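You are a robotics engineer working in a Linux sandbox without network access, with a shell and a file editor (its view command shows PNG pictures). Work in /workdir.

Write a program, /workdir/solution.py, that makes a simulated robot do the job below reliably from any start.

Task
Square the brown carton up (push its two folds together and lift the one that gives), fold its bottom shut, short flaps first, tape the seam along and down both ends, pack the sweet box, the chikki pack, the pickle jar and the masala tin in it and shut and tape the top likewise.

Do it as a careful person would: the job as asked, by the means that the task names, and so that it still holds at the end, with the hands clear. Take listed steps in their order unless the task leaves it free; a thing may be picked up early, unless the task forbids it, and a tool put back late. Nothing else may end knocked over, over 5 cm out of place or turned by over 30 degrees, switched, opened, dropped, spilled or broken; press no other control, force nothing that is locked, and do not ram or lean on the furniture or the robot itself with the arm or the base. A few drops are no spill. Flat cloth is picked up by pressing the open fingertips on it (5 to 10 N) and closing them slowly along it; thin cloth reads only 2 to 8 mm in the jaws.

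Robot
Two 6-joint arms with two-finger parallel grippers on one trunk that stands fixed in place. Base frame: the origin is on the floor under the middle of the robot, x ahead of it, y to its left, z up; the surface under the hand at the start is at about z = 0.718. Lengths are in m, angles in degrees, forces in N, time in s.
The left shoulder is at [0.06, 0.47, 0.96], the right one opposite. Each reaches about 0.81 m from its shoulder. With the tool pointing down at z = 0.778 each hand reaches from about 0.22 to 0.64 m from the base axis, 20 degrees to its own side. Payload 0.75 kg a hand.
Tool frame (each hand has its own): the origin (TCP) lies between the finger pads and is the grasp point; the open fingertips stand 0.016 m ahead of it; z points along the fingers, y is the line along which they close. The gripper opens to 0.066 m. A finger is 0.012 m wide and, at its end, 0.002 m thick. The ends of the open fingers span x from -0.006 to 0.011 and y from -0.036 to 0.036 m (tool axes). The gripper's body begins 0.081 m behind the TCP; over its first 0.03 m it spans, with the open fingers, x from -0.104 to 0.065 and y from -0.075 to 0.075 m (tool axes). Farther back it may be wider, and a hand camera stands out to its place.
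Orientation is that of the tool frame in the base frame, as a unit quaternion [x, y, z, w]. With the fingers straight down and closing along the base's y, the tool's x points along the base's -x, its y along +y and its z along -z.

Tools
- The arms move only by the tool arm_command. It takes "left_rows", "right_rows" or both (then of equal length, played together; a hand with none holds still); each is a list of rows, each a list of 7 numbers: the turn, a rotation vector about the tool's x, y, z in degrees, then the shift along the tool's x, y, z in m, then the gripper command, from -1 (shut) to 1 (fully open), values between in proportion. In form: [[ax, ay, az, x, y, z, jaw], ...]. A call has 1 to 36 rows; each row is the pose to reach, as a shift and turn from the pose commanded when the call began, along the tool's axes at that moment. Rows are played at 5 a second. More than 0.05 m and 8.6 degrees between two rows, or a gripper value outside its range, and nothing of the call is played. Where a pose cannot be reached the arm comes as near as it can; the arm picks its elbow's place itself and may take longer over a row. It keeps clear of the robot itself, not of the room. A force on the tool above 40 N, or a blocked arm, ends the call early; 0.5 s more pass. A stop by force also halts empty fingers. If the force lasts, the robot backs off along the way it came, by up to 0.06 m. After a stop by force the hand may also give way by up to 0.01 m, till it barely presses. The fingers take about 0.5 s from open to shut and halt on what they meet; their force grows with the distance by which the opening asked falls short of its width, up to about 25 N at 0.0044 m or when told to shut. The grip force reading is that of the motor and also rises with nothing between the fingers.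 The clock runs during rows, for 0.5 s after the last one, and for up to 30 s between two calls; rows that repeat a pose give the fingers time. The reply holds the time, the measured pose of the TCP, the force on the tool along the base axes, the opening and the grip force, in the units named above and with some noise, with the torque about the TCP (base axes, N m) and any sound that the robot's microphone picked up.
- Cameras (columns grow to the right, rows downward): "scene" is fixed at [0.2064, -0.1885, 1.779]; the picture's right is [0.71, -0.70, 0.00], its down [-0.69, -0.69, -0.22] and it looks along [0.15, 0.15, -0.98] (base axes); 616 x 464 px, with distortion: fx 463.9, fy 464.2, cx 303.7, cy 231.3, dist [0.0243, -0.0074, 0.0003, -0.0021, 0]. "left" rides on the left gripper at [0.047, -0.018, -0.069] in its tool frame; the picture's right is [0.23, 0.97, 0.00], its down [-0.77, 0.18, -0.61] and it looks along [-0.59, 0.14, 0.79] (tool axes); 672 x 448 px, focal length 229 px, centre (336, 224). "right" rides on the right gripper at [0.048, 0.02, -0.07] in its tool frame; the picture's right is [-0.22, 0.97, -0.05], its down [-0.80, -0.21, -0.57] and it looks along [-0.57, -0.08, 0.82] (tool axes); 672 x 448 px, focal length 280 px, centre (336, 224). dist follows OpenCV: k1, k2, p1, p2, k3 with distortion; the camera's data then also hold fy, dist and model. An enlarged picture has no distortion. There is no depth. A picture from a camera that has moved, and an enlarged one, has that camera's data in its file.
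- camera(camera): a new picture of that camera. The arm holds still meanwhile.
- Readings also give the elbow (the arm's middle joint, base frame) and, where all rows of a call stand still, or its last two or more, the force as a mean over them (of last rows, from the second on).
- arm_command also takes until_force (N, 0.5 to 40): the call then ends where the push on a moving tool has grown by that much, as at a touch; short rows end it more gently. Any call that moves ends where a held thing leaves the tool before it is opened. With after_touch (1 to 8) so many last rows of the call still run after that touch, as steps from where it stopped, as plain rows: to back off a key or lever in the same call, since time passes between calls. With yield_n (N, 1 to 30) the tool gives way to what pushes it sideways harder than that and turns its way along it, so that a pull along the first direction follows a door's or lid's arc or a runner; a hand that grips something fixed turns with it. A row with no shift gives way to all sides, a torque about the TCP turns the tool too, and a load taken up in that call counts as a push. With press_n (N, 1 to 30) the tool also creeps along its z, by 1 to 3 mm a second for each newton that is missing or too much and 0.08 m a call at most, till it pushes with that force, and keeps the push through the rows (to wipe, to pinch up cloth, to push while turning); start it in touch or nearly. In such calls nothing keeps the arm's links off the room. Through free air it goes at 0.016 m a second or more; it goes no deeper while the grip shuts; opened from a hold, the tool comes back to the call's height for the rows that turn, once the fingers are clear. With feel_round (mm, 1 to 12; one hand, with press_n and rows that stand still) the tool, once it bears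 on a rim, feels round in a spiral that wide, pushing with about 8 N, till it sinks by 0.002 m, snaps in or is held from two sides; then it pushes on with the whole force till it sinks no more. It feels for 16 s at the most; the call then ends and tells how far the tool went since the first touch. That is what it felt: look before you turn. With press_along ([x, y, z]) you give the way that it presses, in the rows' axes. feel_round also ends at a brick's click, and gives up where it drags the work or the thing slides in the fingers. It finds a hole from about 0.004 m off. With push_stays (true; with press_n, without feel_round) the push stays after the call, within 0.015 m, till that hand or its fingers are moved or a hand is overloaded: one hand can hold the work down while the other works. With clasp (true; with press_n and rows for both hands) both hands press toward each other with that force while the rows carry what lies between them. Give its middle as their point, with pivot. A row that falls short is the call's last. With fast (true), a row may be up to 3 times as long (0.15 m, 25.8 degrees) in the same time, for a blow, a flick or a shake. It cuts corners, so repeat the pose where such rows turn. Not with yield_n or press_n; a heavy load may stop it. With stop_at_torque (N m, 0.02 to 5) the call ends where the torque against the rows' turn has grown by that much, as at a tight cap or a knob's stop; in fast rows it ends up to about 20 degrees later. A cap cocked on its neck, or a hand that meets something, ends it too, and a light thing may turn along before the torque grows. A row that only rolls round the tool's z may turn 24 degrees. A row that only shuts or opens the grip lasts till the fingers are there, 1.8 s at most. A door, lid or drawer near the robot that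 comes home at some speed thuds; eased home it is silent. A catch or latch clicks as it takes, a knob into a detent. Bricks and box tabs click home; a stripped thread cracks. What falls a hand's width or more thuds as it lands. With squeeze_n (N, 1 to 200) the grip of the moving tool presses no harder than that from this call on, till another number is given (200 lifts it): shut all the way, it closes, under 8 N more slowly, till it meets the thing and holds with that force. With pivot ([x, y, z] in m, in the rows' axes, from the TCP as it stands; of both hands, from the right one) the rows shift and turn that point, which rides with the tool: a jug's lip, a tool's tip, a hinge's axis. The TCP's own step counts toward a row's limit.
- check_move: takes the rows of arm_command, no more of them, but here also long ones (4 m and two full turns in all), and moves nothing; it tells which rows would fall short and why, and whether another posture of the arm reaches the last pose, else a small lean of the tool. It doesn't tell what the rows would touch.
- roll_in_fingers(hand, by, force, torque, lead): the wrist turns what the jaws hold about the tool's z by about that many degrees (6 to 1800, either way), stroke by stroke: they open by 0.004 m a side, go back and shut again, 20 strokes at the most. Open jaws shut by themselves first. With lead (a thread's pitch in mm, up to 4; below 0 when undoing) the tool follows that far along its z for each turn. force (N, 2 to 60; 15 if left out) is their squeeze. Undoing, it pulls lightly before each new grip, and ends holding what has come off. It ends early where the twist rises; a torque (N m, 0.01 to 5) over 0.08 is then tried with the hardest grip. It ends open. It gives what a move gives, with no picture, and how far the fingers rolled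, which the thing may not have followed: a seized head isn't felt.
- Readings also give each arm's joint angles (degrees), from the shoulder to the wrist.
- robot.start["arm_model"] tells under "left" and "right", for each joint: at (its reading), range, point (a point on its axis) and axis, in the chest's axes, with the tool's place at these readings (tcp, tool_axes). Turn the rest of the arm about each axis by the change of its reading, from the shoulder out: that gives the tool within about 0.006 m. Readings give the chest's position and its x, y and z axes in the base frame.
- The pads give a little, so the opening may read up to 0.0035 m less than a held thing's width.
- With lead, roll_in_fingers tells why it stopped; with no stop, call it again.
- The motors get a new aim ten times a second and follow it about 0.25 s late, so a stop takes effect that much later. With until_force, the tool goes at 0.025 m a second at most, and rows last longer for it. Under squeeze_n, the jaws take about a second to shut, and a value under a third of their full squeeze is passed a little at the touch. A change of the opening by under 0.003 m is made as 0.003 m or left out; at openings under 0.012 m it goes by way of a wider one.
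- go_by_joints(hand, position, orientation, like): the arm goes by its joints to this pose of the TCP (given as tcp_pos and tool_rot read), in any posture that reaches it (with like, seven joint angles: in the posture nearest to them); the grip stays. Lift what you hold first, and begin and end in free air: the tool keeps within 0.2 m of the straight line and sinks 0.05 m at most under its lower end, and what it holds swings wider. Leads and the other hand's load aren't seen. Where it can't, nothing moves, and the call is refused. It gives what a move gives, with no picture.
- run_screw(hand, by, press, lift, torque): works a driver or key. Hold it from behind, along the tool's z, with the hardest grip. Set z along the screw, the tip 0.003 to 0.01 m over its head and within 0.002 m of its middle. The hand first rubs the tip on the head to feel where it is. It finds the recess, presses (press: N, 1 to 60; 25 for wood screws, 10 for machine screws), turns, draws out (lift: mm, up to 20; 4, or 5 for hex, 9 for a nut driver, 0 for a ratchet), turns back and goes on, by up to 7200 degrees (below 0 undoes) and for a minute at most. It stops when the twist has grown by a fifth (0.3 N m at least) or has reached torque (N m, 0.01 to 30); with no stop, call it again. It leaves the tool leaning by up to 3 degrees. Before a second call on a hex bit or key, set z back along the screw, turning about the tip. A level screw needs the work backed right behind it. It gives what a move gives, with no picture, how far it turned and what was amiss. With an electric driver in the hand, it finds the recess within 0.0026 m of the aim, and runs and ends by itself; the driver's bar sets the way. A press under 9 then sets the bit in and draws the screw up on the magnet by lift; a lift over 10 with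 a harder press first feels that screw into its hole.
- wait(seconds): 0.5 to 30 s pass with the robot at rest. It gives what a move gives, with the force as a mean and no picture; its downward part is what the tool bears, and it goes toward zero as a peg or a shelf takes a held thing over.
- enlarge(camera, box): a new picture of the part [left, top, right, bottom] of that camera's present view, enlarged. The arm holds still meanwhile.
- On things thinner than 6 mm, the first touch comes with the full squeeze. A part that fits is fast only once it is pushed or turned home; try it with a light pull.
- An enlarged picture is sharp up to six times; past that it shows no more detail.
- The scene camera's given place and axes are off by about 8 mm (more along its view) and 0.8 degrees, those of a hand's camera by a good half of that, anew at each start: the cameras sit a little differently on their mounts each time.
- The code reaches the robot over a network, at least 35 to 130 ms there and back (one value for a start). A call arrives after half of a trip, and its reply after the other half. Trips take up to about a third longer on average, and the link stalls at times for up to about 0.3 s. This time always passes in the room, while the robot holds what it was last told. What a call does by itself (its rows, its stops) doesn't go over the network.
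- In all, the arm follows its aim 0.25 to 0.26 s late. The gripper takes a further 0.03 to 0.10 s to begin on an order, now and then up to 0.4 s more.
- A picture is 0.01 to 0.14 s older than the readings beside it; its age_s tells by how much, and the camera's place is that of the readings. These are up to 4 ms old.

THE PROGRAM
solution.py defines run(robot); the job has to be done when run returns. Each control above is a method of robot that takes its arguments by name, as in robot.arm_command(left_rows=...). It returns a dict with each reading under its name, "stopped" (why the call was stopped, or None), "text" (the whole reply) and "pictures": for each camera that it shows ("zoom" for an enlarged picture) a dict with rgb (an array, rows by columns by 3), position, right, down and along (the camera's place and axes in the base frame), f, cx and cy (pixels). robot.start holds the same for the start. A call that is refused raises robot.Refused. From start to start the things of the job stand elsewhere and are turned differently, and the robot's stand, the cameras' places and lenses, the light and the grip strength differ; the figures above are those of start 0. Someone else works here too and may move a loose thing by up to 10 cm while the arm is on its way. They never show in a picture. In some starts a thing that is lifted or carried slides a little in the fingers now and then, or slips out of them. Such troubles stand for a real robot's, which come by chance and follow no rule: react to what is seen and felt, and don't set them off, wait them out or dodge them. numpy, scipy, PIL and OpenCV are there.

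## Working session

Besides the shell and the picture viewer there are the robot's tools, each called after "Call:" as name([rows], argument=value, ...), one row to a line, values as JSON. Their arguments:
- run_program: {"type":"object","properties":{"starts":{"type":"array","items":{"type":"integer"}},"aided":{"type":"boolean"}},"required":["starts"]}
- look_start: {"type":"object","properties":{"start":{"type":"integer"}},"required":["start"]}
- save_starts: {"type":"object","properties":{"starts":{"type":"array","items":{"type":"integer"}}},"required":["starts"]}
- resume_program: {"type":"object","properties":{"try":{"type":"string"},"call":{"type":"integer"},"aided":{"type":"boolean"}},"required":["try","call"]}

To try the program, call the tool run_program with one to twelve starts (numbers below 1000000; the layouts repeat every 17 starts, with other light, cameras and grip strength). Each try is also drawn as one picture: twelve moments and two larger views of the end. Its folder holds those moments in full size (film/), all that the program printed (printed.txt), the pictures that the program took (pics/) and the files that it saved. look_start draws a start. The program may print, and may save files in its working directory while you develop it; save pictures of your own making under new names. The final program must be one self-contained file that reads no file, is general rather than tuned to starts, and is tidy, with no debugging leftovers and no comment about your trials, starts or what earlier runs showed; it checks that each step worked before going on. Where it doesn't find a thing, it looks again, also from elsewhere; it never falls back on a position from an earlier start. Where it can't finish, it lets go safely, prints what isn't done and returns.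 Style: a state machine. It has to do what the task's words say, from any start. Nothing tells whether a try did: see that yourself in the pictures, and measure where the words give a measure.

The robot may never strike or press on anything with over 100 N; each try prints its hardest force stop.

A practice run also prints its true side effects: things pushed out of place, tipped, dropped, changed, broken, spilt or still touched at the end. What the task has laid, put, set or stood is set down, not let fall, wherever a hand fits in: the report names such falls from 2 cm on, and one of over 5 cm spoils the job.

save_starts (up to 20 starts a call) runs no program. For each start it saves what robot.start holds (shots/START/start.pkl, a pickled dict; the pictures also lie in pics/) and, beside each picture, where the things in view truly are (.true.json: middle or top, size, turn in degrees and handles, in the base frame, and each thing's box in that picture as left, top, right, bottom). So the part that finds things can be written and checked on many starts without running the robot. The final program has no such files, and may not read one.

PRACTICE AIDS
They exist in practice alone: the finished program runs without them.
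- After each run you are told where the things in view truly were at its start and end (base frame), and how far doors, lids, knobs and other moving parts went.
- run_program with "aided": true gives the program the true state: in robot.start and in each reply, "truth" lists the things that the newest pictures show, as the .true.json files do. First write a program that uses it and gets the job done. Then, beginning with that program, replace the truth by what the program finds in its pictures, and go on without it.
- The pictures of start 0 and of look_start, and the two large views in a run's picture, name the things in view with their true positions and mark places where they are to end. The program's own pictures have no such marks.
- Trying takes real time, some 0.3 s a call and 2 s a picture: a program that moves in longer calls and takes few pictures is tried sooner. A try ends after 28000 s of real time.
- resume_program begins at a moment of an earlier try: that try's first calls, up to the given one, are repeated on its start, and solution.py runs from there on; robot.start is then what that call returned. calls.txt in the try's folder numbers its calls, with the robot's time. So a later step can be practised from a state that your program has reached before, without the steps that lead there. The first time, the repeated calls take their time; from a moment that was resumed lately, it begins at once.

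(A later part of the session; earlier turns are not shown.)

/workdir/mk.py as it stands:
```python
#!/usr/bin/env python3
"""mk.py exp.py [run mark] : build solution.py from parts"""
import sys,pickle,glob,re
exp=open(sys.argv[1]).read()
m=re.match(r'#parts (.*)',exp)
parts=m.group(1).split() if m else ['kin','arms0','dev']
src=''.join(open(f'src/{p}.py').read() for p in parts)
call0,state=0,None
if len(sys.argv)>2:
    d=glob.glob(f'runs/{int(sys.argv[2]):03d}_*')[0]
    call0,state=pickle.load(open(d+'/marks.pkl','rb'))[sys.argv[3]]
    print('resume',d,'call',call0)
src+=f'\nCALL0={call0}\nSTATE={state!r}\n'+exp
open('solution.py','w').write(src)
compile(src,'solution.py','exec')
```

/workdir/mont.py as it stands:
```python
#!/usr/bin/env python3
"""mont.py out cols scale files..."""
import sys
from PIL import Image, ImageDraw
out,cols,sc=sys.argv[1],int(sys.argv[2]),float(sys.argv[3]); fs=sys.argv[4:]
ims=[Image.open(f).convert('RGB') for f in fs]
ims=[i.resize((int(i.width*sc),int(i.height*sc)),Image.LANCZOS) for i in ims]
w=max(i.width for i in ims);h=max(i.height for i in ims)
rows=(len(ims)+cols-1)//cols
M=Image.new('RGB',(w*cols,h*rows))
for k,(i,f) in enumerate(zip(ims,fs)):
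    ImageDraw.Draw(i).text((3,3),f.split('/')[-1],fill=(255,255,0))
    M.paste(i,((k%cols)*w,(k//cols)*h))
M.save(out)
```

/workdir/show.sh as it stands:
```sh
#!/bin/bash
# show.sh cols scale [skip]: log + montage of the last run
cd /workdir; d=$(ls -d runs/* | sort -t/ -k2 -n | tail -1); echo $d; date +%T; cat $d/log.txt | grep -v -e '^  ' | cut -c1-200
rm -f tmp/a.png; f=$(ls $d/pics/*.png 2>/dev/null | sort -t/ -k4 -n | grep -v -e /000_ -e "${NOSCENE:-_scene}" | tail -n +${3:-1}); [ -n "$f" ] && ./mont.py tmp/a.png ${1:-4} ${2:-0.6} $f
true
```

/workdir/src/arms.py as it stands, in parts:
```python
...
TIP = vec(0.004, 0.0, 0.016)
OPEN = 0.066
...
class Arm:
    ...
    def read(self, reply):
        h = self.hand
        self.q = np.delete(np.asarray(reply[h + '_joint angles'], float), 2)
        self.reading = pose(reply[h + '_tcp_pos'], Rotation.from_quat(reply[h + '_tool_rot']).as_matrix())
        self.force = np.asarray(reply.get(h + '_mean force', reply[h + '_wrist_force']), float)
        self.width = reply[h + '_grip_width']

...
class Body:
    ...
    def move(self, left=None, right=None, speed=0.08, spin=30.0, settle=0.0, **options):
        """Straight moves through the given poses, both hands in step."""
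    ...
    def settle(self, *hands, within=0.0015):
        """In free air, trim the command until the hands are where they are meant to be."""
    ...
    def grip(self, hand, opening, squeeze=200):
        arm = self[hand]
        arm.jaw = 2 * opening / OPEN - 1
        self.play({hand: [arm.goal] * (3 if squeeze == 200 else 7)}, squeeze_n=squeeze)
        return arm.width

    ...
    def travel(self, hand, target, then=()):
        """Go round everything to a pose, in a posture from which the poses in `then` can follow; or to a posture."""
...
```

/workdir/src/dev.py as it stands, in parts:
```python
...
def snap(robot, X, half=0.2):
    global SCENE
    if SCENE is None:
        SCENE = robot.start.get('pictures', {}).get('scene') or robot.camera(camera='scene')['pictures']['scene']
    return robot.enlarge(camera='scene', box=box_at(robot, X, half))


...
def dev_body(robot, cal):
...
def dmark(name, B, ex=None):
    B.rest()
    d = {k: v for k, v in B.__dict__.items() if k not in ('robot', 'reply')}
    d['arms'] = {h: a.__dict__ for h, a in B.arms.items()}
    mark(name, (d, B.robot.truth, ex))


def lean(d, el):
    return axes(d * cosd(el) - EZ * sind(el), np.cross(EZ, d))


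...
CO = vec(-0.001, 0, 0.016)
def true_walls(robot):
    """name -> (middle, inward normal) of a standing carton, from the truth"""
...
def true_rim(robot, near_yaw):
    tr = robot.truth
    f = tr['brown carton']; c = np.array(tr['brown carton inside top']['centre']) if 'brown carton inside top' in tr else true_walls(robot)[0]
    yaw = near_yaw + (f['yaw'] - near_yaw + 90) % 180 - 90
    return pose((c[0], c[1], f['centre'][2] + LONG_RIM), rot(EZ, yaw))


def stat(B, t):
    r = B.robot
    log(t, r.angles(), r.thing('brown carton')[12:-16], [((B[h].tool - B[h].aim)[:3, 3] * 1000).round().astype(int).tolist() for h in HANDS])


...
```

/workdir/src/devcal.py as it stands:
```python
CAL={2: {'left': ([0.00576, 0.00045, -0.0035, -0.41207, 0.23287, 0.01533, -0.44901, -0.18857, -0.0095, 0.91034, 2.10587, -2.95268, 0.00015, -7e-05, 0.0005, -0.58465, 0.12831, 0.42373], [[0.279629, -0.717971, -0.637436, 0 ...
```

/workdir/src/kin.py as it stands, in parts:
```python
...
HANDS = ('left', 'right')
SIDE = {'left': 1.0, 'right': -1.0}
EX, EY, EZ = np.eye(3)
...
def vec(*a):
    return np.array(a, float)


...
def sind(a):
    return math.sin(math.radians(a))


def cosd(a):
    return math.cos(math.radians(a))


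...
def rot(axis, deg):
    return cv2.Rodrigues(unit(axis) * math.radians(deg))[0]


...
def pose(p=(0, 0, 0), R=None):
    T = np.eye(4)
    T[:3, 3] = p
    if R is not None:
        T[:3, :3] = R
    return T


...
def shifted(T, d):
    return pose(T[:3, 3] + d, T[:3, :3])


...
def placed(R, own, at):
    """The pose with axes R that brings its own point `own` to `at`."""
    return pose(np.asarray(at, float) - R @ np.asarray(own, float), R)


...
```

View /workdir/tmp/a.png

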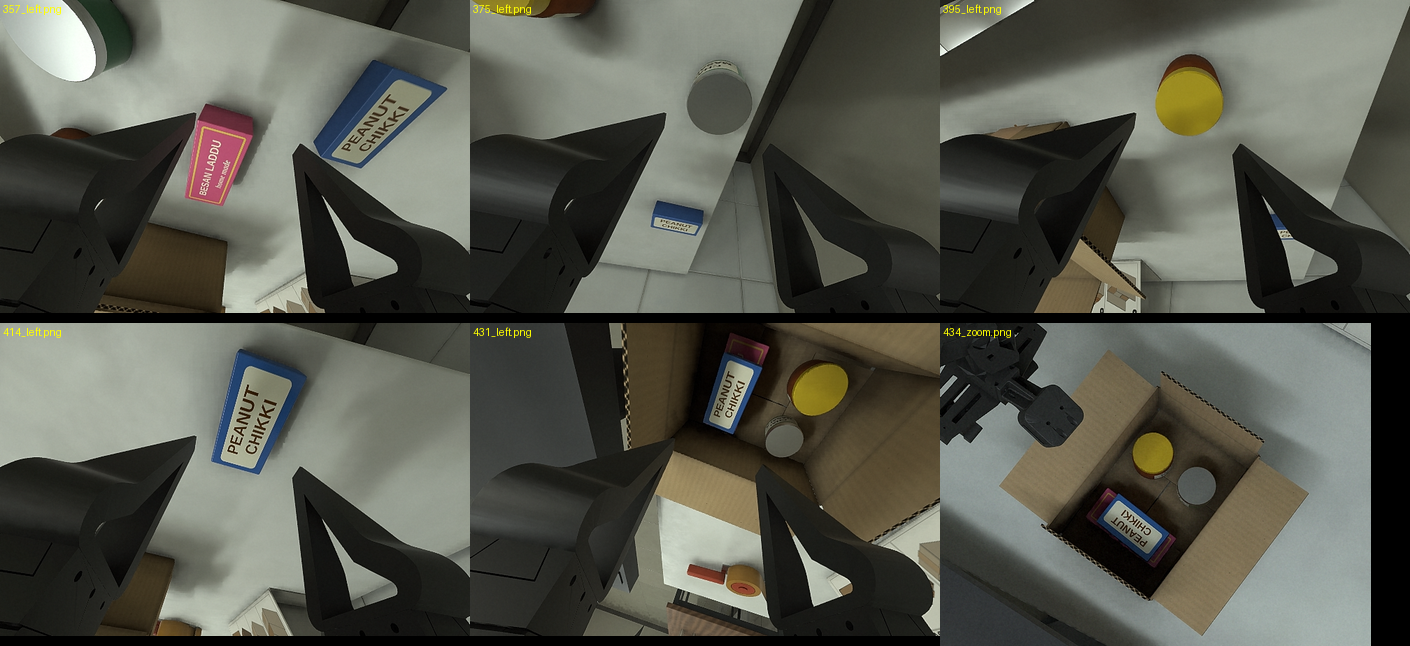

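```bash
cd /workdir
cat > exp/e35.py <<'E'
#parts kin vis arms dev devcal
def main(robot):
    cal=CAL[2]; B,(K,H,G)=dev_body(robot,cal); zt=B.table
    def rim():
        K=true_rim(robot,-10); K[:2,3]=true_walls(robot)[0][:2]
        B.things['carton']=(K@pose((0,0,-0.018)),vec(0.115,0.08,0.095)); B.things['flaps']=(K,vec(0.11,0.155,0.02)); return K
    K=rim(); K2=pose((0.41,-0.07,K[2,3]),rot(EZ,-16))
    def C(K,s,y): return K@placed(lean(-EY*s,22),TIP,(0,s*y,-0.063))
    for h in HANDS:
        s=SIDE[h]; B.grip(h,OPEN); B.travel(h,C(K,s,0.18),[C(K,s,0.0787),C(K2,s,0.0787)]); B.settle(h)
    B.move(left=C(K,1,0.084),right=C(K,-1,0.084),settle=0.002); stat(B,'near')
    for h in HANDS: B[h].push=(-SIDE[h]*K[:3,1]*6,TIP)
    B.move(left=C(K,1,0.0787),right=C(K,-1,0.0787),speed=0.01); stat(B,'clasp')
    B.move(left=C(K2,1,0.0787),right=C(K2,-1,0.0787),speed=0.04); stat(B,'slid')
    for h in HANDS: B[h].push=(0*EZ,TIP)
    B.move(left=C(K2,1,0.18),right=C(K2,-1,0.18)); K=rim()
    def P(s,th,r):
        n=EX*s; d=n*sind(th)+EZ*cosd(th)
        return K@placed(lean(-EY*s,62),TIP,-n*0.1118+d*r/1000+vec(0,-0.005*s,-0.0039))
    steps=[(-15,105),(-22,58),(0,55),(25,55),(50,55),(75,55),(95,55),(115,55)]
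    for h in HANDS:
        B.grip(h,0); B.travel(h,P(SIDE[h],*steps[0]),[P(SIDE[h],*a) for a in steps]); B.settle(h)
    for a in steps[1:]:
        for h in HANDS: B[h].push=(K[:3,:3]@(SIDE[h]*EX*cosd(a[0])-EZ*sind(a[0]))*(3 if a[0]>=0 else 0),TIP)
        B.move(left=P(1,*a),right=P(-1,*a),speed=0.03,spin=20); stat(B,a)
    for h in HANDS: B[h].push=(0*EZ,TIP)
    for a in [(80,55),(50,58),(20,110)]:
        B.move(left=P(1,*a),right=P(-1,*a),speed=0.05,spin=20); stat(B,a)
    B.move(left=shifted(B['left'].aim,vec(0,0.2,0)))
    K=rim(); dmark('short',B,(K,H,G))
    def A(z,el=45): return K@placed(rot(EX,15)@lean(EX,el)@rot(EZ,180),CO,(0.075,-0.04,z/1000))
    B.travel('right',A(100),[A(0)]); B.move(right=A(40),settle=0.002)
    for z,f in ((25,0),(15,4),(5,8),(-3,10),(-9,12)):
        B['right'].push=(-EZ*f,vec(-0.055,0,-0.04)); B.move(right=A(z),speed=0.03); stat(B,z)
    snap(robot,K[:3,3]); dmark('hold',B,(K,H,G))
E
./mk.py exp/e35.py 56 packed && python3 dry.py | tail -32 | cut -c1-150
```

```text
resume runs/056_start2 call 370
UNREACHABLE right
0.672 []
0.672 []
0.66 []
0.646 []
0.632 []
0.619 []
0.61 []
0.607 []
0.609 []
Traceback (most recent call last):
  File "/workdir/dry.py", line 32, in <module>
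    try: main(spy); print('dry ok')
         ~~~~^^^^^
  File "<string>", line 904, in main
  File "<string>", line 619, in travel
Trouble: the right hand cannot reach its work

['[370] clasp BBF=90? BTF=-76? FBF=90? FTF=-78? LBF=90? LW=88? RBF=90? ? c=[0.384, 0.025, 0.769] yaw=175.0 tilt=90  [[0, 0, 0], [0, 0, 0]]', '[370] sl
```

```bash
cd /workdir && python3 - <<'E'
s=open('/workdir/exp/e35.py').read()
s=s.replace("""    def rim():
        K=true_rim(robot,-10); K[:2,3]=true_walls(robot)[0][:2]""","""    def rim(K):
        if robot.fresh: K=true_rim(robot,-10)""").replace("K=rim(); K2","K=rim(K); K2").replace("0.18)); K=rim()","0.18)); K=rim(K2)").replace("K=rim(); dmark","K=rim(K); dmark")
open('/workdir/exp/e35.py','w').write(s)
E
./mk.py exp/e35.py 56 packed && python3 dry.py | tail -32 | cut -c1-150
```

```text
resume runs/056_start2 call 370
dry ok
```

Call:
resume_program(try="056_start2", call=370, aided=true)

```text
start 2: the program ran to its end; ended at 803 s after 38 calls; force stops 0; side effects: carton left top is still touched; carton right top is still touched; picture: runs/057_start2/film.png
truly, at the start (base frame, m): brown carton middle [0.467, -0.07, 0.713], turned -84.0 degrees; sweet box middle [0.398, 0.142, 0.728], turned 170.0 degrees; brown carton inside top [0.418, -0.075, 0.79], turned -84.0 degrees; chikki pack middle [0.403, 0.253, 0.725], turned 167.0 degrees; pickle jar middle [0.271, 0.347, 0.74], turned 69.0 degrees; masala tin middle [0.287, 0.13, 0.734], turned -77.0 degrees; brown carton front bottom flap middle [0.374, -0.079, 0.713], turned to 0.0 degrees (shut 90.0, open 0.0); brown carton left bottom flap middle [0.374, -0.044, 0.719], turned to 0.0 degrees (shut 90.0, open 0.0); brown carton back bottom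 flap middle [0.388, -0.229, 0.722], turned to 0.0 degrees (shut 90.0, open 0.0); brown carton left wall middle [0.464, -0.035, 0.719], turned to 2.0 degrees (shut 90.0, open 0.0); brown carton back wall middle [0.482, -0.22, 0.722], turned to 178.0 degrees (shut 90.0, open 0.0); brown carton left top flap middle [0.553, -0.027, 0.719], turned to 0.0 degrees (shut 90.0, open 0.0); brown carton front top flap middle [0.561, -0.061, 0.713], turned to 0.0 degrees (shut 90.0, open 0.0); brown carton back top flap middle [0.575, -0.21, 0.722], turned to 0.0 degrees (shut 90.0, open 0.0); red tape gun middle [0.501, -0.437, 0.74], turned 9.0 degrees
truly, at the end (base frame, m): brown carton middle [0.345, -0.13, 0.769], turned 164.0 degrees; sweet box middle [0.317, -0.04, 0.736], turned 75.0 degrees; chikki pack middle [0.317, -0.044, 0.766], turned 73.0 degrees; pickle jar middle [0.417, -0.032, 0.747], turned -5.0 degrees; masala tin middle [0.398, -0.101, 0.741], turned -152.0 degrees; brown carton left top flap middle [0.437, -0.078, 0.807], turned to 111.2 degrees (shut 90.0, open 0.0); brown carton left wall middle [0.471, -0.086, 0.769], turned to 87.5 degrees (shut 90.0, open 0.0); brown carton front top flap middle [0.335, -0.166, 0.832], turned to -78.1 degrees (shut 90.0, open 0.0); brown carton left bottom flap middle [0.434, -0.077, 0.717], turned to 89.9 degrees (shut 90.0, open 0.0); brown carton front bottom flap middle [0.356, -0.093, 0.713], turned to 90.2 degrees (shut 90.0, open 0.0); brown carton right top flap middle [0.291, -0.033, 0.807], turned to 110.4 degrees (shut 90.0, open 0.0); brown carton back wall middle [0.382, 0.02, 0.769], turned to 92.5 degrees (shut 90.0, open 0.0); brown carton back bottom flap middle [0.371, -0.017, 0.713], turned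 to 90.2 degrees (shut 90.0, open 0.0); brown carton back top flap middle [0.392, 0.055, 0.833], turned to -76.3 degrees (shut 90.0, open 0.0); brown carton right bottom flap middle [0.293, -0.033, 0.717], turned to 89.9 degrees (shut 90.0, open 0.0); brown carton right wall middle [0.256, -0.024, 0.769], turned to 87.5 degrees (shut 90.0, open 0.0)
truly, parts that move: brown carton front bottom flap turns from 90 (shut) to 0 (open) degrees: 0 at the start, 0 to 90.4 on the way, 90.2 at the end; brown carton left bottom flap turns from 90 (shut) to 0 (open) degrees: 0 at the start, 0 to 94.3 on the way, 89.9 at the end; brown carton back bottom flap turns from 90 (shut) to 0 (open) degrees: 0 at the start, 0 to 90.4 on the way, 90.2 at the end; brown carton left wall turns from 90 (shut) to 0 (open) degrees: 2 at the start, 2 to 87.5 on the way, 87.5 at the end; brown carton back wall turns from 90 (shut) to 0 (open) degrees: 178 at the start, 92.5 to 178 on the way, 92.5 at the end; brown carton left top flap turns from 90 (shut) to 0 (open) degrees: 0 at the start, 0 to 120.5 on the way, 111.2 at the end; brown carton front top flap turns from 90 (shut) to 0 (open) degrees: 0 at the start, -78.2 to 0 on the way, -78.1 at the end; brown carton back top flap turns from 90 (shut) to 0 (open) degrees: 0 at the start, -76.4 to 0 on the way, -76.3 at the end
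```

```bash
cd /workdir && ./show.sh 2 1 | sed 's/[BFLR]BF=[0-9?]* //g'
```

```text
runs/057_start2
11:33:32
[377] near BTF=-76 FTF=-78 LW=88  c=[0.384, 0.025, 0.769] yaw=175.0 tilt=90  [[0, 0, 0], [0, 1, 0]]
[378] clasp BTF=-76 FTF=-78 LW=88  c=[0.384, 0.025, 0.769] yaw=175.0 tilt=90  [[3, 1, 0], [1, -1, -1]]
[379] slid BTF=-76 FTF=-78 LW=88  c=[0.346, -0.129, 0.769] yaw=164.0 tilt=90  [[5, 3, 2], [-1, 2, 1]]
[387] (-22, 58) BTF=-76 FTF=-78 LW=88  c=[0.346, -0.129, 0.769] yaw=164.0 tilt=90  [[-2, 0, 1], [1, 1, 1]]
[388] (0, 55) BTF=-76 FTF=-78 LTF=11 LW=88 RTF=9  c=[0.346, -0.13, 0.769] yaw=164.0 tilt=90  [[-1, 1, 1], [1, 1, -1]]
[389] (25, 55) BTF=-76 FTF=-78 LTF=28 LW=88 RTF=27  c=[0.346, -0.13, 0.769] yaw=164.0 tilt=90  [[-1, 2, -1], [2, -1, -1]]
[390] (50, 55) BTF=-76 FTF=-78 LTF=51 LW=88 RTF=50  c=[0.346, -0.13, 0.769] yaw=164.0 tilt=90  [[-4, 1, -2], [4, -2, 2]]
[391] (75, 55) BTF=-76 FTF=-78 LTF=80 LW=88 RTF=78  c=[0.346, -0.13, 0.769] yaw=164.0 tilt=90  [[-4, 1, -3], [2, -1, -1]]
[392] (95, 55) BTF=-76 FTF=-78 LTF=100 LW=88 RTF=99  c=[0.346, -0.13, 0.769] yaw=164.0 tilt=90  [[-3, -1, -2], [2, -1, 0]]
[393] (115, 55) BTF=-76 FTF=-78 LTF=120 LW=88 RTF=119  c=[0.346, -0.13, 0.769] yaw=164.0 tilt=90  [[-2, -1, -1], [0, -1, -1]]
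[394] (80, 55) BTF=-76 FTF=-78 LTF=84 LW=88 RTF=82  c=[0.346, -0.13, 0.769] yaw=164.0 tilt=90  [[-2, 0, 0], [0, 0, 0]]
[395] (50, 58) BTF=-76 FTF=-78 LTF=61 LW=88 RTF=61  c=[0.346, -0.13, 0.769] yaw=164.0 tilt=90  [[0, 1, 0], [-1, 0, -2]]
[396] (20, 110) BTF=-76 FTF=-78 LTF=61 LW=88 RTF=61  c=[0.346, -0.13, 0.769] yaw=164.0 tilt=90  [[-1, 1, -1], [-1, -1, -2]]
[398] MARK short
[401] 25 BTF=-76 FTF=-78 LTF=61 LW=88 RTF=61  c=[0.346, -0.13, 0.769] yaw=164.0 tilt=90  [[0, 0, -2], [-2, 0, 0]]
[402] 15 BTF=-76 FTF=-78 LTF=74 LW=88 RTF=62  c=[0.346, -0.13, 0.769] yaw=164.0 tilt=90  [[0, 0, -2], [-3, -1, -6]]
[403] 5 BTF=-76 FTF=-78 LTF=91 LW=88 RTF=81  c=[0.346, -0.13, 0.769] yaw=164.0 tilt=90  [[0, 0, -2], [-3, -2, -8]]
[404] -3 BTF=-76 FTF=-78 LTF=103 LW=88 RTF=98  c=[0.346, -0.13, 0.769] yaw=164.0 tilt=90  [[0, 0, -2], [-3, -2, -9]]
[405] -9 BTF=-76 FTF=-78 LTF=111 LW=88 RTF=110  c=[0.346, -0.13, 0.769] yaw=164.0 tilt=90  [[0, 0, -2], [-4, -3, -10]]
[408] MARK hold
```

View /workdir/tmp/a.png

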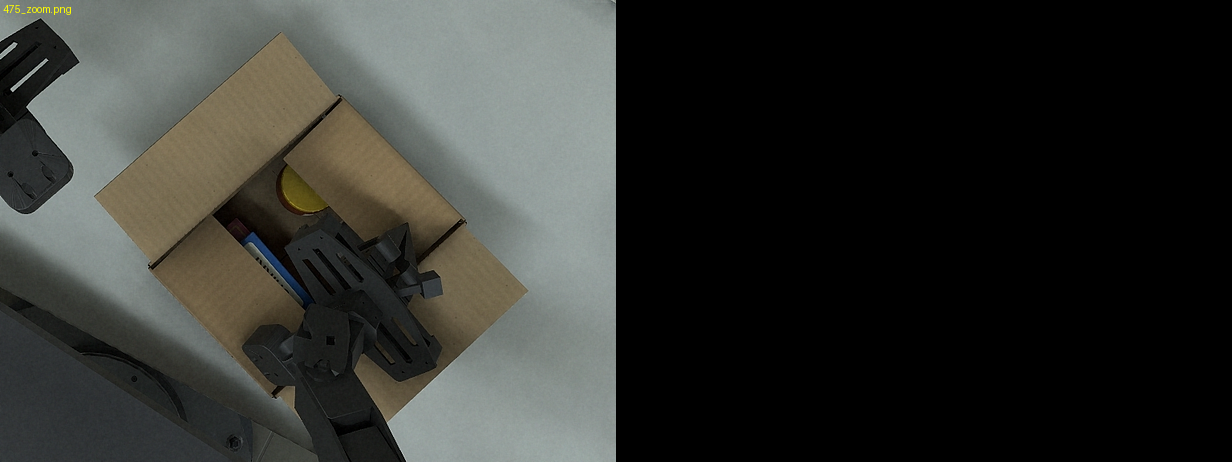

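```bash
cd /workdir && ls && ls exp src tmp | head -150
```

```text
dry.py
dv.py
exp
mk.py
mont.py
pics
runs
shots
show.sh
solution.py
src
start0
tmp
tr.py
exp:
e1.py
e10.py
e11.py
e12.py
e13.py
e14.py
e15.py
e16.py
e17.py
e18.py
e19.py
e2.py
e20.py
e21.py
e22.py
e23.py
e24.py
e25.py
e26.py
e27.py
e28.py
e29.py
e3.py
e30.py
e31.py
e32.py
e33.py
e34.py
e35.py
e4.py
e5.py
e6.py
e7.py
e8.py
e9.py

src:
arms.py
arms0.py
dev.py
devcal.py
kin.py
vis.py

tmp:
a.png
b.png
cal1.pkl
cal1.py
cal2.py
dv.py
fing.pkl
fing.py
m0.png
m1.png
m2.png
mounts.pkl
servo.py
t.py
t2.py
```

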